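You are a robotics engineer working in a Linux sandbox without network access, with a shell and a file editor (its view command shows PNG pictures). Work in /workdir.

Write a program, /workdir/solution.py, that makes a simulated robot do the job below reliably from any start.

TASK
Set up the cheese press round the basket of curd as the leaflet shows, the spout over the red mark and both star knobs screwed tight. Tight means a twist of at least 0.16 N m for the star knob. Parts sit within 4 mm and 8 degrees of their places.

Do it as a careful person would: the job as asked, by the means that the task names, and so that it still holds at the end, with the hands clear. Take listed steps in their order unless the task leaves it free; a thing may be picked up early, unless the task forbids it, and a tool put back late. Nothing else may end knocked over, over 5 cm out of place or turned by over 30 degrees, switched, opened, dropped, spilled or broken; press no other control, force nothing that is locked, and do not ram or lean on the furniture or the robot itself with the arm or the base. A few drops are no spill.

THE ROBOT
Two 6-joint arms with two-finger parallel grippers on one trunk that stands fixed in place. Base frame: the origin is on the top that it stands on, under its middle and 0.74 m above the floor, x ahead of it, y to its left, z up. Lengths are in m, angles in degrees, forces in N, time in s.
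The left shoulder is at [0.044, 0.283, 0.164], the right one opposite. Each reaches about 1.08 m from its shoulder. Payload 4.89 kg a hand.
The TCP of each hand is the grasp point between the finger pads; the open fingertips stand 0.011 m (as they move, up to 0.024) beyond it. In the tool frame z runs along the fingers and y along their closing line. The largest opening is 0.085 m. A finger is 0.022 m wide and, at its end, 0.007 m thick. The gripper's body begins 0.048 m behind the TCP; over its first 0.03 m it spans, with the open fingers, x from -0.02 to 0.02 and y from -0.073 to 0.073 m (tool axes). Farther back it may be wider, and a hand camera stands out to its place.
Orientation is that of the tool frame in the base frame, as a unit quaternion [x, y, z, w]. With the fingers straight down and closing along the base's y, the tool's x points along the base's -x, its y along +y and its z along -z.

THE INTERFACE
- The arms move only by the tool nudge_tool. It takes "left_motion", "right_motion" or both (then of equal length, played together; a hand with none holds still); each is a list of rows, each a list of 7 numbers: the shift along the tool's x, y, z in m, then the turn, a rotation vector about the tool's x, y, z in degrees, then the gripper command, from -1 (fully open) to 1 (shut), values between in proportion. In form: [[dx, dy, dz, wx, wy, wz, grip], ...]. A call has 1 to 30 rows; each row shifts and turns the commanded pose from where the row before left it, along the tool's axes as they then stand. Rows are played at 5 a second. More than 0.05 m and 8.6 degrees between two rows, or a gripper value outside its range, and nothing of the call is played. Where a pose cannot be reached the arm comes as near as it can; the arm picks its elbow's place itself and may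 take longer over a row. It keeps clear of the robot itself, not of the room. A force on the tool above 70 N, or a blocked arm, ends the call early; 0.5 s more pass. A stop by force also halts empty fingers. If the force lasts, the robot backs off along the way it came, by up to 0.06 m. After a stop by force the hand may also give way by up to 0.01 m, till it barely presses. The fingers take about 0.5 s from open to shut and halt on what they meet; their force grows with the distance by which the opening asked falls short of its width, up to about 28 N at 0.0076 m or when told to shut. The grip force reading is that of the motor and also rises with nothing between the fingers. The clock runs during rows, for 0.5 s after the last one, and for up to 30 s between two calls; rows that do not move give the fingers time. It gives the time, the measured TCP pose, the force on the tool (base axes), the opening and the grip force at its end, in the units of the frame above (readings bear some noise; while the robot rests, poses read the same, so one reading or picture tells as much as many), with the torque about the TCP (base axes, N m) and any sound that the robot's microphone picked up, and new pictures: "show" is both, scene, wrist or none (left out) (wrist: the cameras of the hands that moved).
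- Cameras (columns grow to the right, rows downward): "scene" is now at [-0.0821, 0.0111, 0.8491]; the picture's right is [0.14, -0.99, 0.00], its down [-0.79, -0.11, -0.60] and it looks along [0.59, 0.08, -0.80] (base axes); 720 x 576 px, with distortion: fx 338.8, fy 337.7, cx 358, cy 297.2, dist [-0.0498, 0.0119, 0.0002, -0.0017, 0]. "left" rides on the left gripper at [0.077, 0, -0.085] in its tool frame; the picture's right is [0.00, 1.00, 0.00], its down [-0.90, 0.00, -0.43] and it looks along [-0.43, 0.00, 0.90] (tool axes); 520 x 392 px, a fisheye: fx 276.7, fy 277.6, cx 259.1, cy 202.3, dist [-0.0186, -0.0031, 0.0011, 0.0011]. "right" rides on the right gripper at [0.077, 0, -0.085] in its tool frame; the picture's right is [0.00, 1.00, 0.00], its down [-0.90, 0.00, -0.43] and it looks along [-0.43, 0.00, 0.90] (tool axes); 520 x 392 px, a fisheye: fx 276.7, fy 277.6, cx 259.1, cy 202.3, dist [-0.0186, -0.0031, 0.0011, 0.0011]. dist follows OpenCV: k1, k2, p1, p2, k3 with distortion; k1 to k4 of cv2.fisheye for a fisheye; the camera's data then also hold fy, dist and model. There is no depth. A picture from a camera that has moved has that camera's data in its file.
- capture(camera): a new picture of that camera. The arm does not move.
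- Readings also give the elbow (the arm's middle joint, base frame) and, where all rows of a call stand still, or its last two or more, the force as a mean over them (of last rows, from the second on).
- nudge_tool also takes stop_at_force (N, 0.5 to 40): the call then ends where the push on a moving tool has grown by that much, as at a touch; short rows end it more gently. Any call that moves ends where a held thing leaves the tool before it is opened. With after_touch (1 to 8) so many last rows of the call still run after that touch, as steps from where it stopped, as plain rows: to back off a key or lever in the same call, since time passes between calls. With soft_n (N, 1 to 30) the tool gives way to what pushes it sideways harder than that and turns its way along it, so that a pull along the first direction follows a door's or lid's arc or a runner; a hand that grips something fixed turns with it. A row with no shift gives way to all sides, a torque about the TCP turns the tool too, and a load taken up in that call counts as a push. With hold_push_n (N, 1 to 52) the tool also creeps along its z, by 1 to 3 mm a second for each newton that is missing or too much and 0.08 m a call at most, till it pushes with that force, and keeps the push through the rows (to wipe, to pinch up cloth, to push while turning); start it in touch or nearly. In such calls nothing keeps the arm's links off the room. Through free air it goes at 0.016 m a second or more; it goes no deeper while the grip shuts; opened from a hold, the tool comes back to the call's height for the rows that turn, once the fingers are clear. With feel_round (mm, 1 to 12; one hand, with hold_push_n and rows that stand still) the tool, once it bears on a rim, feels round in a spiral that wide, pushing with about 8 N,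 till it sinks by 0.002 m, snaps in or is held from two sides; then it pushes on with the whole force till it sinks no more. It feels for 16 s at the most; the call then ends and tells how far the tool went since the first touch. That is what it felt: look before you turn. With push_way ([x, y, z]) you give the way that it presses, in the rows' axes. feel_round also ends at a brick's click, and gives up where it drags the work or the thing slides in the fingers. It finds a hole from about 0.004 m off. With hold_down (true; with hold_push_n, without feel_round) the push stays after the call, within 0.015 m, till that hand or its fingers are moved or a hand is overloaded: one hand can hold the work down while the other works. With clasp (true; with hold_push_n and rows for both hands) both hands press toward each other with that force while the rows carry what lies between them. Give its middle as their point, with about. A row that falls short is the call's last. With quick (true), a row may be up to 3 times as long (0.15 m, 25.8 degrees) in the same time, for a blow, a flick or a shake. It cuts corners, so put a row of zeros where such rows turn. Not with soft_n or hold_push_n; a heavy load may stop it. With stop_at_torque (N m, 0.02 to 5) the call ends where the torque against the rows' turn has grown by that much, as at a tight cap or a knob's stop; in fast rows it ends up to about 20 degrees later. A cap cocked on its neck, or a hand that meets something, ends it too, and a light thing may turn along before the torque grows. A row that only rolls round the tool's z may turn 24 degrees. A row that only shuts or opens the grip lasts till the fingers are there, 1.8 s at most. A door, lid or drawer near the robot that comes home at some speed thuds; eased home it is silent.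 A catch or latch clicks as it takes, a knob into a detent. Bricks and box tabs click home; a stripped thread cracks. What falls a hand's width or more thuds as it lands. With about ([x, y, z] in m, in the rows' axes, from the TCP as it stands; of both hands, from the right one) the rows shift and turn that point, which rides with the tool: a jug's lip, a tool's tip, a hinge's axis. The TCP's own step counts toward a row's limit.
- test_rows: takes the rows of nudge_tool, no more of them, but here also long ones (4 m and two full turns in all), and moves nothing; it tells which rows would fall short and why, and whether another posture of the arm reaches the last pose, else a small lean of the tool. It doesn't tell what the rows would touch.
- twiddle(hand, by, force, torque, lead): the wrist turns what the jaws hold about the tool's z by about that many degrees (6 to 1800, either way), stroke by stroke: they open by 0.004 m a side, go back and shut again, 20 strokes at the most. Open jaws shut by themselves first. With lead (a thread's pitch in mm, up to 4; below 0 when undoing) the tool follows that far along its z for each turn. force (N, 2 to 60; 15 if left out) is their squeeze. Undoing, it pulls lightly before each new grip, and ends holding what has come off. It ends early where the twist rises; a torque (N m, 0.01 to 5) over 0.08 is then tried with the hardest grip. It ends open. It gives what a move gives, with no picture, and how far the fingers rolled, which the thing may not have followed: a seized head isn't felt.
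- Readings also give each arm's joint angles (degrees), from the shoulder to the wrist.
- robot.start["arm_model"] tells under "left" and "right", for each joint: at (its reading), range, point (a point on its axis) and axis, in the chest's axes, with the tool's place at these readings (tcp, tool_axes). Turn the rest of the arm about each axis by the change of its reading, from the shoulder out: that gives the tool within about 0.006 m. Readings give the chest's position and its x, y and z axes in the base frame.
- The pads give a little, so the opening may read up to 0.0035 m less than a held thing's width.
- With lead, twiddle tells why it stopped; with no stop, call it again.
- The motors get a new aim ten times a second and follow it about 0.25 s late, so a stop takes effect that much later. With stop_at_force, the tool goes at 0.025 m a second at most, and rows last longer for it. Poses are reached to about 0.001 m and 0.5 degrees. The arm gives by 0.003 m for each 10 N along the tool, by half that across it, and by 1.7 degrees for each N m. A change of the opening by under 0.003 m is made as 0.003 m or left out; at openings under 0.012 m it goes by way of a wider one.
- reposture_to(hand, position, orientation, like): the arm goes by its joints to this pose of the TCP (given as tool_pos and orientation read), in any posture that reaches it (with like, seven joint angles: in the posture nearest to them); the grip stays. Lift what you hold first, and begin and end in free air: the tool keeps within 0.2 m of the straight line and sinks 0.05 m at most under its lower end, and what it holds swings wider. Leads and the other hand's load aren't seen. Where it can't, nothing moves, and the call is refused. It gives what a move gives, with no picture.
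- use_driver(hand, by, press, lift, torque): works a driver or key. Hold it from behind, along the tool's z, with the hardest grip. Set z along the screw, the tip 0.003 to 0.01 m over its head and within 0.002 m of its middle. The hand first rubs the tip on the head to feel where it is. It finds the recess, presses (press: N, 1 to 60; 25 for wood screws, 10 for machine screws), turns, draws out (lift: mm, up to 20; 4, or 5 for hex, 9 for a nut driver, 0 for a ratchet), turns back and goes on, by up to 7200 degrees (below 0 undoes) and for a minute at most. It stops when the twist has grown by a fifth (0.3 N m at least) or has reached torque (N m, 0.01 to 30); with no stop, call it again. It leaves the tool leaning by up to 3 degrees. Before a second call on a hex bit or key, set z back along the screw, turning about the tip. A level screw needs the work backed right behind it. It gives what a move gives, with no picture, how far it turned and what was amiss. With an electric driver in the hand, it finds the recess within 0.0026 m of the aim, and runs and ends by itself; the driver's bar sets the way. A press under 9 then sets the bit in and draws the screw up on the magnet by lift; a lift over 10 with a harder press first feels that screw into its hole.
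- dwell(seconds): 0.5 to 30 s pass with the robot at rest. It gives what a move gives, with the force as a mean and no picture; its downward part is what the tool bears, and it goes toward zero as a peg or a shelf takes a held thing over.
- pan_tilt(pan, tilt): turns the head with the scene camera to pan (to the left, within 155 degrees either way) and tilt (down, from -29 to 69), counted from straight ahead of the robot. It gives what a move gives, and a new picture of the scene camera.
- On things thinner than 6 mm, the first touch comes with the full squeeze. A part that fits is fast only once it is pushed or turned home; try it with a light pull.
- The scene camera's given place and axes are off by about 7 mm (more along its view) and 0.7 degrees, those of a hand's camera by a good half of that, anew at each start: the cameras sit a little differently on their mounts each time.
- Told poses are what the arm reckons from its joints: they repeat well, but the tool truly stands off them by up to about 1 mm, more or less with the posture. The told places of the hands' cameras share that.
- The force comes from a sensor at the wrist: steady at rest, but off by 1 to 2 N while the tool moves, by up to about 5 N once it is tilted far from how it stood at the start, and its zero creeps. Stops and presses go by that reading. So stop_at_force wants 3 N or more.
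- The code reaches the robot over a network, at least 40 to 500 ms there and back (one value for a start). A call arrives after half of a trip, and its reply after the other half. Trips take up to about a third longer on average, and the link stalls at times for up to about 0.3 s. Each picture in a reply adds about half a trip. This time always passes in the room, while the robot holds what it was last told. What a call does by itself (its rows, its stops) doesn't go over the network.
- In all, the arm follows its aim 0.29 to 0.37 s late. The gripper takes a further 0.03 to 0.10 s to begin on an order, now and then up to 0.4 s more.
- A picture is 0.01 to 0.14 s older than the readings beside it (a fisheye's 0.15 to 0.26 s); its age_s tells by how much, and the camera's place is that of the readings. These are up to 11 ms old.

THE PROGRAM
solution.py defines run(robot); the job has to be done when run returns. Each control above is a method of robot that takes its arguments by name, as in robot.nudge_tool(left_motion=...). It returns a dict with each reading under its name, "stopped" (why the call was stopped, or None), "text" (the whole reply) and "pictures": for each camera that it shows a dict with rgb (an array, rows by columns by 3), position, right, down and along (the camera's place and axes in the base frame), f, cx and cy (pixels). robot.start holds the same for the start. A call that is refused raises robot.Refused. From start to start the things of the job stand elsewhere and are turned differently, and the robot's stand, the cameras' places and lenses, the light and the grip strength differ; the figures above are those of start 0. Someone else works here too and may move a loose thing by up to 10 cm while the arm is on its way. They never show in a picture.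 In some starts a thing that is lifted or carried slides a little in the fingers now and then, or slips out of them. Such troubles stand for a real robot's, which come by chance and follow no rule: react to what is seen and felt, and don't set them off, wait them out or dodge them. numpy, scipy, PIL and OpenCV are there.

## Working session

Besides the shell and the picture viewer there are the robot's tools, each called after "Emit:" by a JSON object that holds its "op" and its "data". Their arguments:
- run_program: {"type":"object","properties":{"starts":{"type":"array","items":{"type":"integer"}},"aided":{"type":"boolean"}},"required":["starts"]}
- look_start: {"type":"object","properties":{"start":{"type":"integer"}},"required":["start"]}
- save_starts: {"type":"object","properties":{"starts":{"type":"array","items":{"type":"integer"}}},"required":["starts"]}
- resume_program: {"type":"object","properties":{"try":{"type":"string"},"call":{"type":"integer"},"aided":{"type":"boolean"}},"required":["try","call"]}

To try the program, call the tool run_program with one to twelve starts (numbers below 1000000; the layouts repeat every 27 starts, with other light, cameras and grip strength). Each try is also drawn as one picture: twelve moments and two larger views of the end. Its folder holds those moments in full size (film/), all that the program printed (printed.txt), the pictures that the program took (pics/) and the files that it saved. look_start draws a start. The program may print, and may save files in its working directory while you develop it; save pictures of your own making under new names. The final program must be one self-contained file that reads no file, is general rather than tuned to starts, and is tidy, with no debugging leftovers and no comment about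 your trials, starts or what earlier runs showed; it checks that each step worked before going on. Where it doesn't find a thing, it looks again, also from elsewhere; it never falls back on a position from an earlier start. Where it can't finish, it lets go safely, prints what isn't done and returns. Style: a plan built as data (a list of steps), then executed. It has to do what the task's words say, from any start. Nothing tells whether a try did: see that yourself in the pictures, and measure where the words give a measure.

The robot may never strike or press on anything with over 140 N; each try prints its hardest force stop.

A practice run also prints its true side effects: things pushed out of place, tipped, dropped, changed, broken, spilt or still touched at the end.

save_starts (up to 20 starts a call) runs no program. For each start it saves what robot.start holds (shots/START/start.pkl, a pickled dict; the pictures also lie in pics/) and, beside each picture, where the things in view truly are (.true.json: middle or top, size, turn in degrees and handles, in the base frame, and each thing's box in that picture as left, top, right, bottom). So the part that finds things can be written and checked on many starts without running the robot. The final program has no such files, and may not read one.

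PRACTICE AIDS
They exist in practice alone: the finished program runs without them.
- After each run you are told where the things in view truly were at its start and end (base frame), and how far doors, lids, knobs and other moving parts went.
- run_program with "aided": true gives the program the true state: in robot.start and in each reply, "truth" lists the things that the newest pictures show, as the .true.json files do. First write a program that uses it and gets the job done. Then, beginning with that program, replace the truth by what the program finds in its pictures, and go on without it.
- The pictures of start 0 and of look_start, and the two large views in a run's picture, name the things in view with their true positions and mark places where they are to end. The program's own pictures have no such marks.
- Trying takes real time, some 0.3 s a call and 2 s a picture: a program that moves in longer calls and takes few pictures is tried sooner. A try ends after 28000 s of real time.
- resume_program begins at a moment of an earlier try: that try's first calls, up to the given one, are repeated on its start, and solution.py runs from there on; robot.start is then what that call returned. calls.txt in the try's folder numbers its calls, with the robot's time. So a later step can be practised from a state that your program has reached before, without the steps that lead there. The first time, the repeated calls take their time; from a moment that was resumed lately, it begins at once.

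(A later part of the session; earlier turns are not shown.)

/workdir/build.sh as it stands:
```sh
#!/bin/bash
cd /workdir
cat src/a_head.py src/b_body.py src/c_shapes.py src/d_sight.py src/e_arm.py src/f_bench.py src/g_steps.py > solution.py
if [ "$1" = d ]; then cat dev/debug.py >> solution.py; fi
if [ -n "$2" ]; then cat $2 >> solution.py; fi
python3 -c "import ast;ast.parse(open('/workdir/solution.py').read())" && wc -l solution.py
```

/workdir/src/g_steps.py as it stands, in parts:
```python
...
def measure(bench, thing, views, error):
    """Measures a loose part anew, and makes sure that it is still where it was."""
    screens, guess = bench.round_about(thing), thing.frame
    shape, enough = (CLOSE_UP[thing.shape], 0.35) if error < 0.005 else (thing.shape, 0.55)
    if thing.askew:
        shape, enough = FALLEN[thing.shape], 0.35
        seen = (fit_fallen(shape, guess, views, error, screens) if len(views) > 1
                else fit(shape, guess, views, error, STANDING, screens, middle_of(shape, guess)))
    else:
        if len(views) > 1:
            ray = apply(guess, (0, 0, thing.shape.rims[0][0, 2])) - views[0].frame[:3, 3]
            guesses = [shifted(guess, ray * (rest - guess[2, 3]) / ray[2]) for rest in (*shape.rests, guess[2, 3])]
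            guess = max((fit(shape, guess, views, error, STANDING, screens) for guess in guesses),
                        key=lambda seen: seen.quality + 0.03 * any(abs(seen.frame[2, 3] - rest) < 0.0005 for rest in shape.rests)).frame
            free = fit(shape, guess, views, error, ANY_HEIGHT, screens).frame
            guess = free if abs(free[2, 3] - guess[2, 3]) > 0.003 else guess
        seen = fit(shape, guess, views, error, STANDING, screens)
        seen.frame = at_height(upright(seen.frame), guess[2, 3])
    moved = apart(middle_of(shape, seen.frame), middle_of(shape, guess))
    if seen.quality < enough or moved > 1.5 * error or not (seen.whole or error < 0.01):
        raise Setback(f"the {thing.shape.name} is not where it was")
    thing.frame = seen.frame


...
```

```bash
cd /workdir; cat src/b_body.py src/c_shapes.py
```

```text
# ---------------------------------------------------------------- the robot's body

SIDE = {"left": 1.0, "right": -1.0}
UPPER_ARM, FOREARM, WRIST, WRIST_OFFSET, HAND = 0.425, 0.392, 0.1, 0.134, 0.242
JOINT_LIMITS = np.array([(-168, 168), (-93, 110), (12, 157), (-64, 270), (-168, 168), (-170, 170)])
WIDE_OPEN, FINGERTIP = 0.085, 0.024
SHOULDER_BALLS = 26     # so many of an arm's balls are its shoulder and upper arm


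def arm_base(hand):
    return np.array([0.06, 0.42 * SIDE[hand], 0.164])


def arm_axes(hand, heading):
    """Level directions ahead of an arm and toward its inner side."""
    c, s = np.cos(heading), np.sin(heading)
    return np.array([c, s, 0.0]), SIDE[hand] * np.array([s, -c, 0.0])


def joints_for(hand, tool):
    """The six elbow-up joint angles for a tool pose, or None where it is out of reach."""
    side, along = SIDE[hand], tool[:3, 2]
    wrist = tool[:3, 3] - HAND * along - arm_base(hand)
    radius = np.hypot(wrist[0], wrist[1])
    if radius < WRIST_OFFSET + 0.04:
        return None
    heading = np.arctan2(wrist[1], wrist[0]) + side * np.arcsin(WRIST_OFFSET / radius)
    ahead, inward = arm_axes(hand, heading)
    link = side * np.cross(inward, along)
    link /= np.linalg.norm(link)
    out, up = (wrist - WRIST * link) @ ahead, wrist[2] - WRIST * link[2]
    bend = (out ** 2 + up ** 2 - UPPER_ARM ** 2 - FOREARM ** 2) / (2 * UPPER_ARM * FOREARM)
    elbow = np.arccos(np.clip(bend, -1, 1))
    lean = np.arctan2(out, up) - np.arctan2(FOREARM * np.sin(elbow), UPPER_ARM + FOREARM * np.cos(elbow))
    joints = np.degrees([-side * heading, lean, elbow,
                         lean + elbow - np.arctan2(link @ ahead, link[2]) + np.pi / 2,
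                         np.arccos(inward @ along),
                         -side * np.arctan2(link @ tool[:3, 1], -link @ tool[:3, 0])])
    return joints if np.all((joints > JOINT_LIMITS[:, 0]) & (joints < JOINT_LIMITS[:, 1])) else None


def rod_of_balls(start, end, radius, count):
    """Rows of x, y, z, radius."""
    share = np.arange(count)[:, None] / max(count - 1, 1)
    return np.column_stack([np.multiply(start, 1 - share) + np.multiply(end, share), np.full(count, radius)])


def moved_balls(frame, balls):
    return np.column_stack([apply(frame, balls[:, :3]), balls[:, 3]])


def linkage(hand, joints):
    """The way inward, the places of an arm's joints from its shoulder to its wrist, and the tool's pose."""
    side, (swing, lean, bend, droop, tip, roll) = SIDE[hand], np.radians(joints)
    ahead, inward = arm_axes(hand, -side * swing)
    upper, fore, link = (np.sin(angle) * ahead + np.cos(angle) * UP
                         for angle in (lean, lean + bend, lean + bend - droop + np.pi / 2))
    along = np.cos(tip) * inward + np.sin(tip) * side * np.cross(link, inward)
    across = side * np.sin(roll) * np.cross(along, link) - np.cos(roll) * link
    places = arm_base(hand) + np.cumsum([0.138 * inward, UPPER_ARM * upper, -0.131 * inward, FOREARM * fore,
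                                         (WRIST_OFFSET - 0.007) * inward, WRIST * link], axis=0)
    tool = twist(places[-1] + HAND * along)
    tool[:3, :3] = np.column_stack([across, np.cross(along, across), along])
    return inward, places, tool


def arm_balls(hand, joints):
    """Balls that fill an arm from its shoulder to its wrist."""
    inward, (shoulder, elbow, crook, cuff, knuckle, wrist), tool = linkage(hand, joints)
    return np.vstack([rod_of_balls(arm_base(hand), shoulder + 0.02 * inward, 0.062, 6),
                      rod_of_balls(shoulder, elbow, 0.056, 20),
                      rod_of_balls(elbow + 0.01 * inward, crook, 0.06, 5),
                      rod_of_balls(crook, cuff, 0.043, 12),
                      rod_of_balls(cuff - 0.02 * inward, knuckle, 0.046, 5),
                      rod_of_balls(knuckle - 0.2 * (wrist - knuckle), wrist, 0.046, 4),
                      rod_of_balls(wrist - 0.03 * tool[:3, 2], wrist + 0.1 * tool[:3, 2], 0.046, 5)])


@lru_cache(maxsize=None)
def hand_balls(gap, camera=True):
    """Balls that fill a gripper and its camera, in the tool frame."""
    balls = [rod_of_balls((0, 0, -0.14), (0, 0, -0.09), 0.043, 3),
             rod_of_balls((-0.035, 0, -0.1), (0.077, 0, -0.09), 0.023, 5 * camera)]
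    for side in (-1, 1):
        pad, knee = side * (gap / 2 + 0.005), side * (0.036 + gap / 5)
        for edge in (-0.006, 0.006):
            balls.append(rod_of_balls((edge, pad, 0.018), (edge, pad, -0.012), 0.006, 5))
        balls.append(rod_of_balls((0, pad + side * 0.008, -0.02), (0, knee, -0.05), 0.014, 4))
        balls.append(rod_of_balls((0, knee, -0.05), (0, side * 0.04, -0.085), 0.02, 3))
    return np.vstack(balls)


def whole_arm(hand, joints):
    return np.vstack([arm_balls(hand, joints), moved_balls(linkage(hand, joints)[2], hand_balls(WIDE_OPEN))])


HEAD_POST = np.vstack([rod_of_balls((-0.03, 0, 0), (-0.07, 0, 0.85), 0.05, 20),
                       rod_of_balls((-0.03, 0, 0.1), (0.04, 0, 0.1), 0.045, 3)])


def room_between(balls, others):
    """The narrowest gap between two sets of balls."""
    return float((cdist(balls[:, :3], others[:, :3]) - balls[:, 3:] - others[:, 3]).min())


def sweep(hand, start, end):
    """Tool poses from one set of joint angles to another, all joints turning evenly."""
    count = int(np.abs(end - start).max() / 3.5) + 1
    return [linkage(hand, start + (end - start) * share)[2] for share in np.arange(1, count + 1) / count]


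# ---------------------------------------------------------------- the things of the job

# A contrast weighs the step in brightness, warmth and greenness from outside an edge to inside it.
PALE_WOOD, PINE, DARK_WOOD, CARD = (2.0, -2.0, 3.0), (2.5, -2.5, 12.0), (-2.0, 0, -10.0), (0.3, -1.0, 0)
GREY, WHITE, BLACK, RED, HOLE = (0, -3.0, 0), (1.5, -1.8, 0), (-1.0, -1.5, 0), (0, 0, -4.0), (-2.0, 0, 0)
RIB, CURD, PEG_TOP, BEECH = (2.0, 0, 0), (-1.5, 2.0, 0), (3.0, 0, 0), (2.5, -1.5, 0)
ALWAYS, FAR_SIDE, NEAR_SIDE, FROM_ABOVE, FROM_BELOW = 0, 1, -1, 2, -2     # when an edge shows

TABLE_TOP, BOARD_TOP, BATTEN_TOP = 0.0, 0.016, 0.024
PRESS_TOP, ROD_TOP, ROD_REACH = 0.031, 0.191, 0.095
LEAFLET_RIDGE = np.array([0.0, 0.0565, 0.266])


def edge_points(points, along, out, contrast, side=ALWAYS):
    """Rows of place, direction along the edge, direction out of the thing, contrast and side."""
    columns = [np.broadcast_to(c, (len(points), 3)) for c in (points, along, out, contrast)]
    return np.column_stack(columns + [np.full(len(points), side)])


def ring(radius, z, contrast, count, side=ALWAYS, x=0.0, lobes=0.0):
    angle = (np.arange(count) + 0.5) * 2 * np.pi / count
    reach = radius - lobes * np.cos(6 * angle)
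    points = np.column_stack([x + reach * np.cos(angle), reach * np.sin(angle), np.full(count, z)])
    along = np.roll(points, -1, axis=0) - np.roll(points, 1, axis=0)
    along /= np.linalg.norm(along, axis=1, keepdims=True)
    return edge_points(points, along, np.cross(along, UP), contrast, side)


def straight(start, end, out, contrast, count, side=ALWAYS):
    along = np.subtract(end, start)
    return edge_points(np.linspace(start, end, count), along / np.linalg.norm(along), out, contrast, side)


def rectangle(half_x, half_y, z, corner, contrast, step, side=ALWAYS, y=0.0):
    a, b = half_x - corner, half_y - corner
    return np.vstack([line for s in (-1, 1) for line in (
        straight((-a, y + s * half_y, z), (a, y + s * half_y, z), (0, s, 0), contrast, int(2 * a / step) + 2, side),
        straight((s * half_x, y - b, z), (s * half_x, y + b, z), (s, 0, 0), contrast, int(2 * b / step) + 2, side))])


def ring_of_balls(reach, heights, radius, count):
    return np.vstack([np.column_stack([ring(reach, z, GREY, count)[:, :3], np.full(count, radius)]) for z in heights])


def sheet_of_balls(half_x, low, high, radius):
    """Balls over a flat sheet that runs along x and from the (y, z) of low to that of high."""
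    rows = np.linspace(low, high, int(np.hypot(*np.subtract(high, low)) / (1.4 * radius)) + 2)
    count = int(2 * half_x / (1.4 * radius)) + 2
    return np.vstack([rod_of_balls((-half_x, *row), (half_x, *row), radius, count) for row in rows])


@dataclass(eq=False)
class Shape:
    """A thing in its own frame, whose origin is the middle of its foot."""
    name: str
    rims: list                  # edges that are fixed on the thing
    flanks: list                # upright cylinders: x, radius, foot, top, contrast
    balls: np.ndarray
    turns: tuple = (0,)         # the yaws at which it looks different
    rests: tuple = (BOARD_TOP, TABLE_TOP)
    grain: float = 0.002        # the step in which it is searched for
    spout: float = np.inf       # the x beyond which its edges are a spout's
    any_ground: bool = False    # whether its edges may have any contrast
    sure: float = 0.65          # the quality from which a sighting of it is believed
    tilts: tuple = (0,)         # the tilts about its x at which it may lie
    solid: bool = False         # whether its cylinders hide each other's outlines

    def edges(self, eye):
        """The edges that show from an eye at that place in the thing's frame."""
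        rows = list(self.rims)
        for x, radius, foot, top, contrast in self.flanks:
            distance, toward = np.hypot(eye[0] - x, eye[1]), np.arctan2(eye[1], eye[0] - x)
            if distance < radius + 0.012:
                continue
            for angle in toward + np.array([-1, 1]) * np.arccos(radius / distance):
                out = np.array([np.cos(angle), np.sin(angle), 0])
                rows.append(straight(radius * out + (x, 0, foot), radius * out + (x, 0, top), out, contrast,
                                     int((top - foot) / 0.005) + 2))
        rows = np.vstack(rows)
        rays, side = rows[:, :3] - eye, rows[:, 12] * np.sign(eye[2] - rows[:, 2])
        shown = np.where(np.abs(side) > 1, side, side * np.sum(rays * rows[:, 6:9], axis=1)) >= 0
        for _, radius, foot, top, _ in self.flanks * self.solid:
            for z in np.linspace(foot, top, 4):
                through = eye + rays * (z - eye[2]) / (rays[:, 2:] + 1e-9)
                shown &= (np.hypot(through[:, 0], through[:, 1]) > 0.9 * radius) | (np.abs(side) > 1)
        return rows[shown]

    def points(self, frame):
        return apply(frame, np.vstack(self.rims)[:, :3])

    def foot(self, frame):
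        return self.points(frame)[:, 2].min()

    def lying(self, tilt):
        """Its frame when it lies tilted on level ground, with its middle over the origin."""
        points = self.points(twist(turn=(tilt, 0, 0)))
        return twist((0, -(points[:, 1].min() + points[:, 1].max()) / 2, -points[:, 2].min()), (tilt, 0, 0))


RODS = (-ROD_REACH, ROD_REACH)
PRESS = Shape(
    "press", [rectangle(0.12, 0.078, z, 0.014, PALE_WOOD, 0.008, side) for z, side in ((PRESS_TOP, FAR_SIDE), (0.002, NEAR_SIDE))]
    + [rectangle(0.02, 0.006, PRESS_TOP, 0.002, RED, 0.005, y=-0.072)],
    [(x, 0.005, 0.045, 0.186, GREY) for x in RODS],
    np.vstack([sheet_of_balls(0.103, (-0.061, 0.014), (0.061, 0.014), 0.017)]
              + [(*point[:3], 0.007) for point in rectangle(0.113, 0.071, 0.024, 0.005, GREY, 0.012)]
              + [rod_of_balls((x, 0, 0.035), (x, 0, ROD_TOP - 0.005), 0.0055, 20) for x in RODS]),
    turns=range(0, 360, 6), rests=(TABLE_TOP,), grain=0.004)
LEAFLET = Shape(
    "leaflet", [rectangle(0.21, 0.0965, 0.002, 0.01, CARD, 0.02),
                straight(LEAFLET_RIDGE - (0.2, 0, 0), LEAFLET_RIDGE + (0.2, 0, 0), (0, 0.5, 0.87), CARD, 20)]
    + [straight((s * 0.21, -0.082, 0.027), (s * 0.21, 0.051, 0.257), (s, 0, 0), CARD, 12) for s in (-1, 1)], [],
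    np.vstack([sheet_of_balls(0.204, (-0.093, 0.006), (0.053, 0.26), 0.008),
               sheet_of_balls(0.198, (-0.06, -0.008), (0.084, -0.008), 0.016)]
              + [rod_of_balls((x, 0.06, 0.01), (x, 0.025, 0.2), 0.012, 12) for x in (-0.13, 0.13)]),
    turns=range(0, 360, 3), rests=(TABLE_TOP,), grain=0.006)
BOARD = Shape(
    "board", [rectangle(0.1275, 0.15, z, 0.02, BEECH, 0.015, side) for z, side in ((BOARD_TOP, FAR_SIDE), (0.002, NEAR_SIDE))], [],
    np.array([(*point[:3], 0.008) for inset in (0.008, 0.02)
              for point in rectangle(0.1275 - inset, 0.15 - inset, 0.008, 0.005, BEECH, 0.009)]),
    turns=range(0, 180, 4), rests=(TABLE_TOP,), grain=0.005, sure=0.78)
PAN = Shape(
    "whey pan", [ring(0.0616, 0.022, GREY, 56)[2:-2], ring(0.0493, 0.008, RIB, 28)]
    + [straight((0.067, s * 0.0103, 0.016), (0.089, s * 0.0103, 0.016), (0, s, 0), GREY, 12) for s in (-1, 1)], [],
    np.vstack([ring_of_balls(0.054, [0.014], 0.009, 28), ring_of_balls(0.036, [0.0], 0.011, 14),
               ring_of_balls(0.015, [-0.004], 0.016, 5), rod_of_balls((0.07, 0, 0.014), (0.084, 0, 0.014), 0.011, 2)]),
    turns=range(0, 360, 10), grain=0.003, spout=0.065)
BASKET = Shape(
    "curd basket", [ring(0.045, 0.09, WHITE, 48, FAR_SIDE), ring(0.045, 0.0, WHITE, 32, NEAR_SIDE),
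                    ring(0.041, 0.05, CURD, 32, FAR_SIDE)],
    [(0, 0.045, 0.008, 0.085, WHITE)],
    np.vstack([ring_of_balls(0.036, (0.009, 0.024, 0.039, 0.054, 0.068, 0.081), 0.01, 18),
               rod_of_balls((0, 0, 0.025), (0, 0, 0.025), 0.03, 1)]), grain=0.003)
DISC = Shape(
    "pressing disc", [ring(0.04, 0.012, PINE, 48, FAR_SIDE), ring(0.0395, 0.001, PINE, 48, NEAR_SIDE)], [],
    np.vstack([ring_of_balls(0.033, [0.005], 0.007, 20), ring_of_balls(0.019, [0.004], 0.008, 10),
               rod_of_balls((0, 0, 0.012), (0, 0, 0.037), 0.01, 4)]))
PEG = Shape("disc's peg", [ring(0.0095, 0.046, PEG_TOP, 32, FAR_SIDE)], [(0, 0.01, 0.03, 0.044, PEG_TOP)], DISC.balls)
BLOCK = Shape(
    "pressing block", [ring(0.02, 0.05, DARK_WOOD, 32, FAR_SIDE), ring(0.0195, 0.0, DARK_WOOD, 24, NEAR_SIDE),
                       ring(0.0106, 0.05, HOLE, 24)],
    [(0, 0.02, 0.005, 0.045, DARK_WOOD)], ring_of_balls(0.011, (0.009, 0.02, 0.031, 0.042), 0.0095, 8))
BORE = Shape("block's bore", BLOCK.rims[2:], [], BLOCK.balls)
BAR = Shape(
    "cross bar", [rectangle(0.118, 0.02, z, 0.007, PINE, 0.008, side) for z, side in ((0.02, FAR_SIDE), (0.001, NEAR_SIDE))]
    + [ring(0.0056, 0.02, HOLE, 16, x=x) for x in RODS], [],
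    np.vstack([sheet_of_balls(0.108, (-0.01, 0.01), (0.01, 0.01), 0.011),
               [(*corner, 0.005) for corner in product((-0.112, 0.112), (-0.014, 0.014), (0.005, 0.015))]]),
    turns=range(0, 180, 3), rests=(BATTEN_TOP, BOARD_TOP, TABLE_TOP))
BAR_OUTLINE = replace(BAR, rims=BAR.rims[:2])
COLLAR = Shape(
    "thrust collar", [ring(0.013, 0.018, WHITE, 32), ring(0.0054, 0.018, HOLE, 16)], [],
    ring_of_balls(0.005, [0.009], 0.009, 6), grain=0.0015)
COLLAR_ON_ROD = replace(COLLAR, rims=[ring(0.0129, 0.018, GREY, 32, FAR_SIDE), ring(0.0125, 0.0, GREY, 32, NEAR_SIDE)])
KNOB = Shape(
    "star knob", [ring(0.019, 0.024, contrast, 48, side, lobes=0.0017) for contrast, side in ((BLACK, FAR_SIDE), (GREY, NEAR_SIDE))], [],
    ring_of_balls(0.009, [0.013], 0.012, 6), turns=range(0, 60, 15), grain=0.0015)


def close_up(shape, *rims):
    """A shape as it shows from close by, where shade and the fingers change its contrasts."""
    return replace(shape, rims=list(rims) or shape.rims, any_ground=True)


CLOSE_UP = {
    PAN: PAN, BASKET: close_up(BASKET), BAR: close_up(BAR),
    DISC: close_up(DISC, ring(0.04, 0.012, PINE, 48, FAR_SIDE), ring(0.0394, 0.012, PINE, 36, NEAR_SIDE),
                   ring(0.0394, 0.001, PINE, 36, NEAR_SIDE), ring(0.009, 0.046, PEG_TOP, 24)),
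    BLOCK: close_up(BLOCK, ring(0.0202, 0.05, DARK_WOOD, 32, FAR_SIDE), ring(0.0192, 0.0, DARK_WOOD, 24, NEAR_SIDE),
                    ring(0.0106, 0.05, HOLE, 24)),
    COLLAR: close_up(COLLAR, ring(0.0129, 0.018, WHITE, 32, FAR_SIDE), ring(0.0125, 0.0, WHITE, 32, NEAR_SIDE),
                     ring(0.0055, 0.018, HOLE, 16)),
    KNOB: close_up(KNOB, ring(0.0189, 0.024, BLACK, 48, lobes=0.0017), ring(0.0189, 0.0135, BLACK, 48, NEAR_SIDE, lobes=0.0017))}


def fallen(shape, contrast, tilts, drums, bores=(), sure=0.72):
    """A shape of drums (radius, foot, top, lobes) and bores (radius, z), as it shows from any side."""
    rims = [ring(radius, z, contrast, 24 + int(500 * radius), side, lobes=lobes)
            for radius, foot, top, lobes in drums for z, side in ((top, FAR_SIDE), (foot, NEAR_SIDE))]
    holes = [ring(radius, z, HOLE, 12, FROM_ABOVE if z else FROM_BELOW) for radius, z in bores]
    return replace(shape, rims=rims + holes, flanks=[(0, *drum[:3], contrast) for drum in drums],
                   turns=range(0, 360, 15), tilts=tilts, solid=True, sure=sure)


FALLEN = {
    PAN: PAN, BAR: replace(BAR_OUTLINE, tilts=(0, 90), sure=0.75),
    BASKET: fallen(BASKET, WHITE, (0, 90), [(0.045, 0, 0.09, 0)], [(0.042, 0.09)]),
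    DISC: fallen(DISC, PINE, (0, 153), [(0.0398, 0, 0.012, 0), (0.01, 0.012, 0.046, 0)]),
    BLOCK: fallen(BLOCK, DARK_WOOD, (0, 60, 90), [(0.02, 0, 0.05, 0)], [(0.0106, 0), (0.0106, 0.05)], 0.6),
    COLLAR: fallen(COLLAR, GREY, (0, 55, 90), [(0.0129, 0, 0.018, 0)], [(0.0055, 0), (0.0055, 0.018)]),
    KNOB: fallen(KNOB, BLACK, (0, 66, 90, 180), [(0.019, 0.0135, 0.023, 0.0017), (0.0108, 0, 0.0135, 0)], [(0.0048, 0)], 0.56)}


@dataclass(eq=False)
class Part:
    """How a shape is taken and where on the press it belongs."""
    shape: Shape
    seated: Shape               # what shows of it once it is in place
    grasps: list                # tool poses in its frame
    width: float                # the opening that reads while it is held
    opening: float              # the opening with which the fingers come and go
    entry: float                # the height of its foot where it starts to go in
    seat: float                 # the height of its foot once it is in
    slack: float                # how far off it may be and still go in
    spins: tuple = range(0, 360, 30)    # the yaws, from the press's, at which it may sit
    leans: tuple = (0, 7, -7, 14, -14)  # how the hand may lean to take it
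    roll: float = 0.0           # the best roll of the wrist for setting it down
    overtravel: float = 0.008   # how far below its seat it is aimed
    leeway: float = 0.009       # how far from its seat's height it may seem to stop, and still be in
    stray: float = 0.0035       # how far beside its seat it may seem to lie, and still be in
    wide: bool = False          # whether it may tip in the fingers
    stands: tuple = (0,)        # the tilts at which it may be let go after a fall, the best first

    @property
    def round(self):
        return len(self.spins) > 2


def rim_grasps(radius, z, angles, pitches=(0,)):
    """Grasps of a round wall, with the ends of the pads at z and the hand pitched along the wall."""
    return [pose(yaw=angle) @ pose(radius, 0, z, flip) @ DOWN @ twist(turn=(0, pitch, 0)) @ twist((0, 0, -1.5e-4 * abs(pitch) - 0.019))
            for angle, flip, pitch in product(angles, (90, -90), pitches)]


def middle_grasps(z, step):
    return [pose(0, 0, z, yaw) @ DOWN for yaw in range(0, 360, step)]


PARTS = {part.shape: part for part in (
    Part(PAN, PAN, rim_grasps(0.0603, 0.0152, (35, 50, 145, 160, 180, 200, 215, 310, 325), (0, 10, -10)), 0.0044, 0.022,
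         entry=PRESS_TOP, seat=0.027, slack=0.002, spins=(-90,), leans=(0,), leeway=0.002, stray=0.0025, wide=True),
    Part(BASKET, BASKET, rim_grasps(0.0435, 0.069, range(0, 360, 30), (0, 10, -10)), 0.0052, 0.028,
         entry=0.049, seat=0.031, slack=0.002, leans=(0,), wide=True),
    Part(DISC, PEG, middle_grasps(0.049, 30), 0.02, 0.036, entry=0.121, seat=0.081, slack=0.0018, stands=(0, 65)),
    Part(BLOCK, BORE, middle_grasps(0.054, 30), 0.0396, 0.055, entry=0.127, seat=0.093, slack=0.001, stands=(0, 180, 90)),
    Part(BAR, BAR_OUTLINE, middle_grasps(0.025, 180), 0.04, 0.06, entry=ROD_TOP, seat=0.143, slack=0.001,
         spins=(0, 180), wide=True, stands=(0, 180, 50, 130)),
    Part(COLLAR, COLLAR_ON_ROD, middle_grasps(0.0265, 30), 0.026, 0.044, entry=ROD_TOP, seat=0.163, slack=0.0008,
         overtravel=-0.0005, stands=(0, 180, 90)),
    Part(KNOB, KNOB, middle_grasps(0.03, 60), 0.0344, 0.055, entry=ROD_TOP, seat=ROD_TOP, slack=0.0015,
         spins=range(0, 360, 15), roll=150, leeway=0.006, stands=(0, 90)))}


def holds(contact, reach, width, opening, pitch=180):
    """Grasps that close along a contact's y and reach that far past it, each with its width and opening."""
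    return [(contact @ pose(yaw=flip) @ twist(turn=(0, angle, 0)) @ twist((0, 0, reach - FINGERTIP)), width, opening)
            for flip, angle in product((0, 180), range(-pitch, min(pitch + 1, 180), 15))]


def across(z, x=0.0):
    return pose(x, 0, z, 90) @ DOWN


def endwise(z, y=0.0):
    return twist((0, y, z), (90, 0, 0))


# The further ways to hold a part that has fallen.
HOLDS = {
    PAN: [(grasp, PARTS[PAN].width, PARTS[PAN].opening) for grasp in PARTS[PAN].grasps],
    BASKET: holds(across(0.087, 0.0435), 0.018, 0.007, 0.024, 60),
    DISC: holds(across(0.049), 0.024, 0.02, 0.036, 30) + holds(across(0.006), 0.02, 0.08, WIDE_OPEN),
    BLOCK: holds(across(0.025), 0.011, 0.04, 0.058) + holds(endwise(0.025), 0.011, 0.05, 0.066),
    BAR: holds(pose(z=0.014) @ DOWN, 0.008, 0.04, 0.06, 30) + holds(endwise(0.01, 0.014), 0.008, 0.02, 0.034, 30),
    COLLAR: (holds(across(0.012), 0.006, 0.026, 0.04) + holds(across(0.006), 0.006, 0.026, 0.04)
             + holds(endwise(0.009), 0.006, 0.018, 0.03)),
    KNOB: holds(across(0.019), 0.008, 0.038, 0.054, 105) + holds(pose(0, -0.003, 0.0035, 90), 0.001, 0.022, 0.036, 60)}
```

```bash
cd /workdir; cat src/d_sight.py; cat dev/debug.py; cat dev/why.sh
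```

```text
# ---------------------------------------------------------------- seeing

TONES = np.array([[1 / 3, 1 / 3, 1 / 3], [1, 0, -1], [-0.5, 1, -0.5]])    # of the logarithm of red, green, blue
ANY_CONTRAST = np.array([1.5, 1.5, 5.0])
EDGE_ERROR = 0.0006     # how far a true edge may lie from a shape's
NO_BALLS = np.empty((0, 4))

# How far a fit may take a thing from where it was thought to be: m along, degrees about its axes.
STANDING = np.array([0.02, 0.02, 0.0002, 0.01, 0.01, 20])
ANY_HEIGHT = np.array([0.02, 0.02, 0.01, 0.01, 0.01, 20])
UNCALIBRATED = np.array([0.02, 0.02, 0.008, 0.7, 0.7, 20])
ANYHOW = np.array([0.02, 0.02, 0.02, 15, 15, 15])
FIXED = np.array([0.0003, 0.0003, 0.0002, 0.01, 0.01, 0.1])
GRIPPED = np.array([0.001, 0.001, 0.00001, 0.01, 0.01, 1])
SLIDING = np.array([0.00001, 0.001, 0.004, 0.01, 0.01, 1])
TIPPING = np.array([0.008, 0.001, 0.008, 1.5, 8, 4])
MOUNT_PLAY = np.array([0.004, 0.004, 0.004, 0.5, 0.5, 0.5])


class Camera:
    """A lens, and how it sits on its mount compared with its told place."""

    def __init__(self, picture):
        self.focal = np.array([picture["f"], picture.get("fy", picture["f"])])
        self.centre = np.array([picture["cx"], picture["cy"]])
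        self.dist = np.asarray(picture.get("dist", np.zeros(5)), float)
        self.fisheye = picture.get("model") == "fisheye"
        self.mount = np.eye(4)

    def pixels(self, points):
        x, y, z = points.T
        k = self.dist
        off_axis = np.hypot(x, y) + 1e-9
        angle = np.arctan2(off_axis, z)
        if self.fisheye:
            flat = points[:, :2] * (angle * np.polyval([*k[::-1], 1], angle ** 2) / off_axis)[:, None]
        else:
            a, b = x / np.maximum(z, 1e-3), y / np.maximum(z, 1e-3)
            r2 = a * a + b * b
            scale = np.polyval([k[4], k[1], k[0], 1], r2) + 2 * (k[3] * a + k[2] * b)
            flat = np.column_stack([a * scale + k[3] * r2, b * scale + k[2] * r2])
        return np.where(angle[:, None] < 1.07, flat * self.focal + self.centre, -100.0)


class View:
    """A picture, with the balls that stood in its way."""

    def __init__(self, camera, picture, screens=NO_BALLS):
        self.camera, self.screens = camera, screens
        self.rgb = picture["rgb"].astype(np.float32)
        self.told = np.eye(4)
        self.told[:3, :3] = Rotation.from_matrix(np.column_stack([picture[k] for k in ("right", "down", "along")])).as_matrix()
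        self.told[:3, 3] = picture["position"]

    @property
    def frame(self):
        return self.told @ self.camera.mount

    def pixels(self, points):
        return self.camera.pixels(apply(inverse(self.frame), points))

    def shows(self, points, screens=NO_BALLS):
        """Which points lie inside the picture and behind no ball."""
        pixels = self.pixels(points)
        inside = np.all((pixels > 3) & (pixels < np.array(self.rgb.shape[1::-1]) - 4), axis=1)
        balls, eye = np.vstack([self.screens, screens]), self.frame[:3, 3]
        centres, rays = balls[:, :3] - eye, points - eye
        length = np.linalg.norm(rays, axis=1, keepdims=True)
        depth = rays @ centres.T / length
        pierced = np.sum(centres ** 2, axis=1) - depth ** 2 < balls[:, 3] ** 2
        return inside & ~np.any(pierced & (depth > 0.015) & (depth < length - balls[:, 3]), axis=1)

    def sample(self, pixels):
        return cv2.remap(self.rgb, pixels.astype(np.float32), None, cv2.INTER_LINEAR, borderMode=cv2.BORDER_REPLICATE)


@dataclass
class Sighting:
    frame: np.ndarray
    quality: float      # the share of the edges in view that were found where the shape has them
    shown: float        # the share of the shape's edges that was in view
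    whole: bool = True  # whether its spout, if it has one, was found too
    support: int = 0    # how many points of its edges were found


def way_across(here, ahead, outside):
    """Unit steps in a picture across edges, out of the thing."""
    across = (ahead - here)[:, ::-1] * (1, -1) / (np.linalg.norm(ahead - here, axis=1, keepdims=True) + 1e-9)
    return across * np.sign(np.sum(across * (outside - here), axis=1, keepdims=True))


def match_edges(view, shape, frame, width, screens):
    """Seeks each edge across its course: the points, the pixels found, the way across, their strength."""
    every = shape.edges(apply(inverse(frame), view.frame[:3, 3]))
    edges = every[view.shows(apply(frame, every[:, :3]), screens)]
    if not len(edges):
        return np.empty((0, 3)), np.empty((0, 2)), np.empty((0, 2)), np.empty(0), len(every)
    here, ahead, outside = (view.pixels(apply(frame, edges[:, :3] + step))
                            for step in (0, 2e-4 * edges[:, 3:6], 2e-4 * edges[:, 6:9]))
    across = way_across(here, ahead, outside)
    along = across[:, ::-1] * (1, -1)
    steps = np.arange(-np.ceil(2 * width) - 3, np.ceil(2 * width) + 4) / 2
    line = here[:, None] + steps[:, None] * across[:, None]
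    colours = np.mean([view.sample(line + k * along[:, None]) for k in (-1, 0, 1)], axis=0)
    change = (colours[:, :-4] - colours[:, 4:]) / (colours.mean(axis=1, keepdims=True) + 10) @ TONES.T
    drop = np.linalg.norm(change * ANY_CONTRAST, axis=2) - 0.08 if shape.any_ground else np.einsum("nst,nt->ns", change, edges[:, 9:12])
    steps = steps[2:-2]
    best = np.argmax((drop * np.exp(-0.5 * (steps / width) ** 2))[:, 1:-1], axis=1) + 1
    before, peak, after = (drop[np.arange(len(best)), best + k] for k in (-1, 0, 1))
    offset = steps[best] + 0.5 * np.clip((before - after) / np.minimum(2 * (before + after - 2 * peak), -1e-6), -1, 1)
    return edges[:, :3], here + offset[:, None] * across, across, peak, len(every)


def fit(shape, guess, views, error, play=STANDING, screens=NO_BALLS, pivot=None, calibrate=False):
    """Lays a shape's edges on those in the views, from a guess that is off by up to about error.

    The play counts in the pivot's axes, else in the thing's. With calibrate, the camera's mount is fitted too."""
    camera = views[0].camera
    mount, pivot = camera.mount, guess if pivot is None else pivot
    play = np.concatenate([play, MOUNT_PLAY]) if calibrate else play
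    change = np.zeros(len(play))

    def placed(values):
        if calibrate:
            camera.mount = mount @ twist(values[6:9], values[9:])
        return pivot @ twist(values[:3], values[3:6]) @ inverse(pivot) @ guess

    def misses(values):
        frame = placed(values)
        return np.concatenate([np.sum((view.pixels(apply(frame, points)) - found) * across, axis=1)
                               for view, (points, found, across, _, _) in zip(views, matches)])

    scales = np.array([view.camera.focal[0] / np.linalg.norm(view.frame[:3, 3] - guess[:3, 3]) for view in views])
    allowed = np.maximum(1, EDGE_ERROR * scales)
    for share in (1, 1, 0.5, 0.5, 0.25, 0.1, 0, 0):
        frame = placed(change)
        widths = np.clip(share * error * scales, 2 * allowed, 30)
        matches = [match_edges(view, shape, frame, width, screens) for view, width in zip(views, widths)]
        strength = np.concatenate([match[3] for match in matches])
        if len(strength) < 8:
            return Sighting(placed(0 * change), 0.0, 0.0)
        miss = misses(change)
        slopes = np.column_stack([(misses(change + 1e-3 * unit) - miss) * 1e3 for unit in np.diag(play)])
        step = np.zeros(len(play))
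        for scale in np.array([1, 0.6, 0.4, 0.25, 0.25, 0.25]) * max(widths):
            weight = np.clip(strength - 0.1, 0, 0.5) * 2 / (1 + ((miss + slopes @ step) / scale) ** 2) / scale ** 2
            step = -np.linalg.solve(slopes.T @ (weight[:, None] * slopes) + np.eye(len(play)),
                                    slopes.T @ (weight * miss) + change / play)
        change = change + step * play
    agreeing = (np.abs(misses(change)) < np.repeat(allowed, [len(match[0]) for match in matches])) & (strength > 0.2)
    on_spout = np.concatenate([match[0][:, 0] for match in matches]) > shape.spout
    return Sighting(placed(change), float(agreeing.mean()), len(strength) / sum(match[4] for match in matches),
                    shape.spout == np.inf or np.sum(agreeing & on_spout) >= 11 * len(views), int(agreeing.sum()))


def likely_places(view, shape, middle, radius, rest, count):
    """Slides a shape's outline over the picture, as if it stood at the height rest, and gives the best poses."""
    eye, grain = view.frame[:3, 3], shape.grain
    posts = [ring(r, z, contrast, 8, x=x) for x, r, foot, top, contrast in shape.flanks
             for z in np.arange(foot + 0.02, top, 0.035)]
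    edges = np.vstack(shape.rims + posts)
    rim = int(np.hypot(edges[:, 0], edges[:, 1]).max() / grain) + 3
    span = 2 * int(radius / grain) + 1
    axis = (np.arange(span + 2 * rim) - span // 2 - rim) * grain
    xs, ys = np.meshgrid(middle[0] + axis, middle[1] + axis, indexing="ij")

    @lru_cache(maxsize=None)
    def level(z):
        points = np.dstack([xs, ys, np.full(xs.shape, rest + z)])
        sparse = points[::4, ::4]
        shown = view.shows(sparse.reshape(-1, 3)).reshape(sparse.shape[:2]).repeat(4, 0).repeat(4, 1)
        colours = view.sample(view.pixels(points.reshape(-1, 3)).reshape(*xs.shape, 2))
        return np.log(cv2.GaussianBlur(colours, (0, 0), 0.8) + 10), shown[:len(axis), :len(axis)]

    @lru_cache(maxsize=None)
    def response(z, contrast, side, direction):
        colours, shown = level(z)
        out_x, out_y = np.cos(direction * np.pi / 8), np.sin(direction * np.pi / 8)
        slope_x, slope_y = np.gradient(colours @ (np.array(contrast) @ TONES))
        facing = ((xs - eye[0]) * out_x + (ys - eye[1]) * out_y) * side >= 0
        return (np.clip(-4 * (slope_x * out_x + slope_y * out_y), -0.6, 0.6) * shown * facing).astype(np.float32)

    scores = np.zeros((len(shape.turns), span, span), np.float32)
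    for score, yaw in zip(scores, shape.turns):
        cells = np.round(apply(pose(yaw=yaw), edges[:, :3])[:, :2] / grain).astype(int) + rim
        directions = np.round((np.degrees(np.arctan2(edges[:, 7], edges[:, 6])) + yaw) / 22.5).astype(int) % 16
        for edge, (i, j), direction in zip(edges, cells, directions):
            score += response(edge[2], tuple(edge[9:12]), edge[12], direction)[i:i + span, j:j + span]
    places, near = [], max(rim // 2, 6)
    for _ in range(count):
        k, i, j = np.unravel_index(scores.argmax(), scores.shape)
        places.append(pose(xs[i + rim, 0], ys[0, j + rim], rest, shape.turns[k]))
        alike = np.abs(wrap(np.array(shape.turns) - shape.turns[k])) < 90
        scores[alike, max(i - near, 0):i + near, max(j - near, 0):j + near] = -1
    return places


def find(view, shape, middle, radius, play=STANDING, count=4):
    """Sightings of a shape within radius of a point, the best first and each place only once."""
    sightings = [fit(shape, guess, [view], 2.5 * shape.grain, play)
                 for rest in shape.rests for guess in likely_places(view, shape, middle, radius, rest, count)]
    distinct = []
    for sighting in sorted(sightings, key=lambda s: -s.quality * min(s.shown, 0.7) - s.whole + 2 * abs(s.frame[2, 3] - shape.rests[0])):
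        if all(apart(sighting.frame, other.frame) > 0.024 for other in distinct):
            distinct.append(sighting)
    return distinct


def likely_falls(view, shape, middle, screens, tile=0.14):
    """Slides a shape's outline, for each way that it may lie, over nine tiles round a point; gives poses, the best first."""
    eye, grain, level = view.frame[:3, 3], max(shape.grain, 0.002), BOARD_TOP + 0.02
    half, rim = int(tile / 2 / grain), int(2.5 * np.abs(shape.points(np.eye(4))).max() / grain)
    axis = np.arange(-3 * half - rim, 3 * half + rim + 1) * grain
    grid = np.dstack([*np.meshgrid(middle[0] + axis, middle[1] + axis, indexing="ij"), np.full((len(axis),) * 2, level)])
    beyond = eye + 1.15 * (grid[::3, ::3] - eye)
    shown = view.shows(beyond.reshape(-1, 3), screens).reshape(beyond.shape[:2]).repeat(3, 0).repeat(3, 1)[:len(axis), :len(axis)]
    colours = np.log(cv2.GaussianBlur(view.sample(view.pixels(grid.reshape(-1, 3)).reshape(*shown.shape, 2)), (0, 0), 0.9) + 10)

    @lru_cache(maxsize=None)
    def response(contrast, direction):
        slope_x, slope_y = np.gradient(colours @ (np.array(contrast) @ TONES))
        drop = -4 * (slope_x * np.cos(direction * np.pi / 8) + slope_y * np.sin(direction * np.pi / 8))
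        return (np.clip(drop, -0.6, 0.6) * shown).astype(np.float32)

    def best_near(frame):
        edges = shape.edges(apply(inverse(frame), eye))
        rays = (apply(frame, edges[:, :3] + step) - eye for step in (0, 2e-4 * edges[:, 3:6], 2e-4 * edges[:, 6:9]))
        here, ahead, outside = (eye[:2] + ray[:, :2] * (level - eye[2]) / ray[:, 2:] for ray in rays)
        directions = np.round(np.arctan2(*way_across(here, ahead, outside).T[::-1]) * 8 / np.pi).astype(int) % 16
        corners = np.clip(np.round((here - grid[0, 0, :2]) / grain).astype(int) - half, 0, len(axis) - 2 * half)
        score = sum(response(tuple(contrast), direction)[i:i + 2 * half, j:j + 2 * half]
                    for contrast, direction, (i, j) in zip(edges[:, 9:12], directions, corners)) / len(edges)
        cell = np.array(np.unravel_index(score.argmax(), score.shape)) - half
        return score.max(), shifted(frame, (*cell * grain * (eye[2] - shape.points(frame)[:, 2].mean()) / (eye[2] - level), 0))

    places = [max((best_near(pose(middle[0] + x, middle[1] + y, BOARD_TOP, yaw) @ shape.lying(tilt)) for yaw in shape.turns),
                  key=lambda place: place[0])
              for x, y, tilt in product((-tile, 0, tile), (-tile, 0, tile), shape.tilts)]
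    return [frame for _, frame in sorted(places, key=lambda place: -place[0])]


def middle_of(shape, frame):
    return twist(shape.points(frame).mean(axis=0))


def fit_fallen(shape, guess, views, error, screens):
    """Fits a thing at the tilt of the guess, or at any tilt if that is clearly better."""
    level, free = (fit(shape, guess, views, error, play, screens, middle_of(shape, guess)) for play in (ANY_HEIGHT, ANYHOW))
    return replace(free, quality=free.quality - 0.08) if free.quality - 0.08 > level.quality else level


def find_fallen(views, shape, middle, screens, ground):
    """Sightings of a shape however it may lie, from two views, the best first. ground tells the height under a pose."""
    def afloat(frame):
        return abs(shape.foot(frame) - shape.foot(np.eye(4)) - ground(middle_of(shape, frame))) > 0.007

    sightings = []
    for view in views:
        for place, rest in product(likely_falls(view, shape, middle, screens)[:2 + 2 * len(shape.tilts)], (TABLE_TOP, BOARD_TOP, PRESS_TOP)):
            ray = middle_of(shape, place)[:3, 3] - view.frame[:3, 3]
            guess = shifted(place, ray * (rest - BOARD_TOP) / ray[2])
            sightings.append(fit_fallen(shape, guess, views, 3 * shape.grain, screens))
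            if not afloat(guess):
                sightings.append(fit(shape, guess, views, 3 * shape.grain, STANDING, screens, middle_of(shape, guess)))
    likely = [seen for seen in sightings if seen.whole and seen.shown > 0.42 and -0.005 < shape.foot(seen.frame) < 0.05]
    most = max((seen.support for seen in likely), default=0) + 1
    return sorted(likely, key=lambda seen: 0.12 * afloat(seen.frame) - seen.quality - 0.3 * seen.support / most)


# ======== DEBUG
import pickle as _pk, time as _tm, functools as _ft, traceback as _tb
np.set_printoptions(legacy='1.25',precision=4,suppress=True,linewidth=200)
_G={'t':0,'n':0,'bench':None}
def _d(F): return '(%.4f,%.4f,%.4f,y%.1f,t%.1f)'%(*F[:3,3],yaw_of(F),min(tilt_of(F),180-tilt_of(F)))
_LF=open('log.txt','a')
def _log(*a):
    _LF.write(' '.join(map(str,('[%d %.0f]'%(_G['n'],_G['t']),)+a))+'\n'); _LF.flush()
_print=print
def print(*a,**k): _log("!!",*a)
_fit=fit; _find=find; _depth=[0]
def find(view,shape,*a,**k):
    _depth[0]+=1
    try: r=_find(view,shape,*a,**k)
    finally: _depth[0]-=1
    _log('    find',shape.name,[_d(s.frame)+'q%.2f s%.2f'%(s.quality,s.shown) for s in r[:3] if s.quality>.45]); return r
def fit(shape,guess,views,error,*a,**k):
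    r=_fit(shape,guess,views,error,*a,**k)
    if not _depth[0]:
        _log('    fit',shape.name,len(views),_d(r.frame),'d',np.round((r.frame-guess)[:3,3]*1000,1),'q%.2f s%.2f'%(r.quality,r.shown),'' if r.whole else 'NOSPOUT',
             ('mount',np.round(views[0].camera.mount[:3,3]*1000,1),np.round(turn_between(np.eye(4),views[0].camera.mount),2)) if k.get('calibrate') else '')
        _pk.dump(dict(n=_G['n'],shape=shape.name,guess=guess,frame=r.frame,error=error,a=a,k=k,views=[getattr(v,'id',None) for v in views],mount=views[0].camera.mount,q=r.quality),open('fits.pkl','ab'))
    return r
_vi=View.__init__; _vn=[0]
def _vinit(self,camera,picture,screens=NO_BALLS):
    _vi(self,camera,picture,screens); self.id=_vn[0]; _vn[0]+=1
    p={k:v for k,v in picture.items() if k!='rgb'}; p['jpg']=cv2.imencode('.png',picture['rgb'])[1]
    _pk.dump(dict(id=self.id,n=_G['n'],picture=p,screens=screens),open('views.pkl','ab'))
View.__init__=_vinit
def _quiet(name):
    fn=getattr(Bench,name)
    def _n(self,*a):
        _depth[0]+=1; before=list(self.loose)
        try: fn(self,*a)
        finally: _depth[0]-=1
        if before!=self.loose or name=='note_fallen': _log('  ',name,'+',[t.shape.name+_d(t.frame)+'T%.0f'%tilt_of(t.frame) for t in self.loose if t not in before],'-',[t.shape.name for t in before if t not in self.loose])
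    setattr(Bench,name,_n)
for _x in ('note_board','check_loose','note_standing','note_fallen'): _quiet(_x)
_ff=find_fallen
def find_fallen(*a):
    r=_ff(*a); _log('    fallen',a[1].name,[_d(s.frame)+'T%.0f q%.2f s%.2f'%(tilt_of(s.frame),s.quality,s.shown) for s in r[:1]]); return r
class _R:
    def __init__(s,r): s._r=r; s.start=r.start; s.Refused=r.Refused
    def __getattr__(s,name):
        def f(**k):
            r=getattr(s._r,name)(**k); _G['n']+=1; _G['t']=r.get('time',_G['t'])
            h=k.get('hand') or ('left' if 'left_motion' in k else 'right' if 'right_motion' in k else None)
            rows=k.get(f'{h}_motion')
            _pk.dump((_G['n'],name,k,{a:b for a,b in r.items() if a not in('pictures',)}),open('calls.pkl','ab'))
            if h and (r['stopped'] or r.get('heard') or name!='nudge_tool' or 'stop_at_force' in k or 'hold_push_n' in k or (len(rows) in(1,3) and 'show' not in k and rows[0][:6]==rows[-1][:6] and max(map(abs,rows[0][:6]))<1e-9)):
                _log('  ',h[0],name[:5],len(rows or []),{a:b for a,b in k.items() if a in('stop_at_force','hold_push_n','by')} or '',r[h+'_tool_pos'],'F',r[h+'_wrist_force'],'Mz',r[h+'_moment'][2],'gap',r[h+'_finger_gap'],('TOUCH' if 'changed by as much' in (r['stopped'] or '') else r['stopped'] or ''),r.get('heard',''),r.get('fingers rolled',''))
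            if r.get('truth') and r.get('pictures'):
                for t in [t for t in r['truth'] if 'shirt' not in t['name'] and 'tub' not in t['name']]:
                    key=(t['name'],tuple(t['centre']),t.get('tilt'))
                    if key not in _G.setdefault('seen',set()): _G['seen'].add(key); _log('      T',t['name'],t['centre'],t.get('yaw'),t.get('tilt'),t.get('foot_top_z'))
            return r
        return f
def _wrap(name):
    fn=globals()[name]
    @_ft.wraps(fn)
    def g(*a,**k):
        _log('>',name,*[(f'{x.arm.hand} {x.thing.shape.name} {_d(x.tool)} lean {x.lean} spin {x.spin} tilt {x.tilt} w {x.width} score {x.score:.3f}' if isinstance(x,Way) else x.hand if isinstance(x,Arm) else _d(x) if isinstance(x,np.ndarray) else x.aim if isinstance(x,Step) else '') for x in a[1:]])
        return fn(*a,**k)
    globals()[name]=g
for _x in ('carry_out','take','insert','set_down','slide_leaflet','check_seat','start_thread'): _wrap(_x)
_co=carry_out
def carry_out(bench,step):
    _G['bench']=bench
    _pk.dump(dict(n=_G['n'],aim=step.aim,mounts=[a.camera.mount for a in bench.arms]+[bench.head.mount],cal=[a.calibrated for a in bench.arms],working=bench.working and bench.working.hand,
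        things={k:(lambda v:[(t.shape.name,t.frame) for t in v] if isinstance(v,list) else v and (v.shape.name,v.frame))(getattr(bench,k)) for k in('press','leaflet','leaflet_home','loose','stack','clearings','boards')}),open('states.pkl','ab'))
    return _co(bench,step)
_mv=Arm.move; _st=Arm.settle; _in=[0]
def _m(self,goal,*a):
    b=(self.tool-goal)[:3,3]*1000; _mv(self,goal,*a)
    if _in[0]: _log('      settle',np.round(b,1),'->',np.round((self.tool-goal)[:3,3]*1000,1),np.round(turn_between(goal,self.tool),2))
def _s(self,*a,**k):
    _in[0]=1
    try: _st(self,*a,**k)
    finally: _in[0]=0
Arm.move=_m; Arm.settle=_s
_park=Bench.park
def _p(self,arm,busy):
    _park(self,arm,busy); _log('   parked',arm.hand,_d(arm.tool),arm.joints)
Bench.park=_p
_run=run
def run(robot):
    t0=_tm.time()
    try: _run(_R(robot))
    except Exception: _tb.print_exc(file=__import__('sys').stdout)
    _print(open("log.txt").read().split("!!")[-1][:60].strip()); print("real %.0f cpu %.0f"%(_tm.time()-t0,_tm.process_time()))
#!/bin/bash
for d in /workdir/runs/$(printf %03d $1)_start${2:-*}; do echo -n "== ${d##*start}"; grep '!!' $d/log.txt | sed -E 's/\[([0-9]+) [0-9]+\] !! /\1 /; s/ (onto|into|over) [^:]*:/:/; s/(first|second) //; s/(thrust|star|pressing|curd|whey|cross|the) //g; s/held thing.*//' | cut -c1-60 | awk '{k=$0; sub(/^[0-9]+ /,"",k); if(k==p){printf ",%s",$1} else {printf " | %s",$0}; p=k} END{print ""}'; done
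```

```bash
cd /workdir; sed -i 's/shape, enough = (CLOSE_UP\[thing.shape\], 0.35) if error < 0.005/shape, enough = (CLOSE_UP[thing.shape], 0.3) if error < 0.005/' src/g_steps.py; grep -n "enough = " src/g_steps.py; ./build.sh d; rm -rf keep/src_030; cp -r src keep/src_030; df -h /workdir | tail -1
```

```text
226:    shape, enough = (CLOSE_UP[thing.shape], 0.3) if error < 0.005 else (thing.shape, 0.55)
228:        shape, enough = FALLEN[thing.shape], 0.35
1900 solution.py
/dev/vda        252G  7.2G   74G   9% /
```

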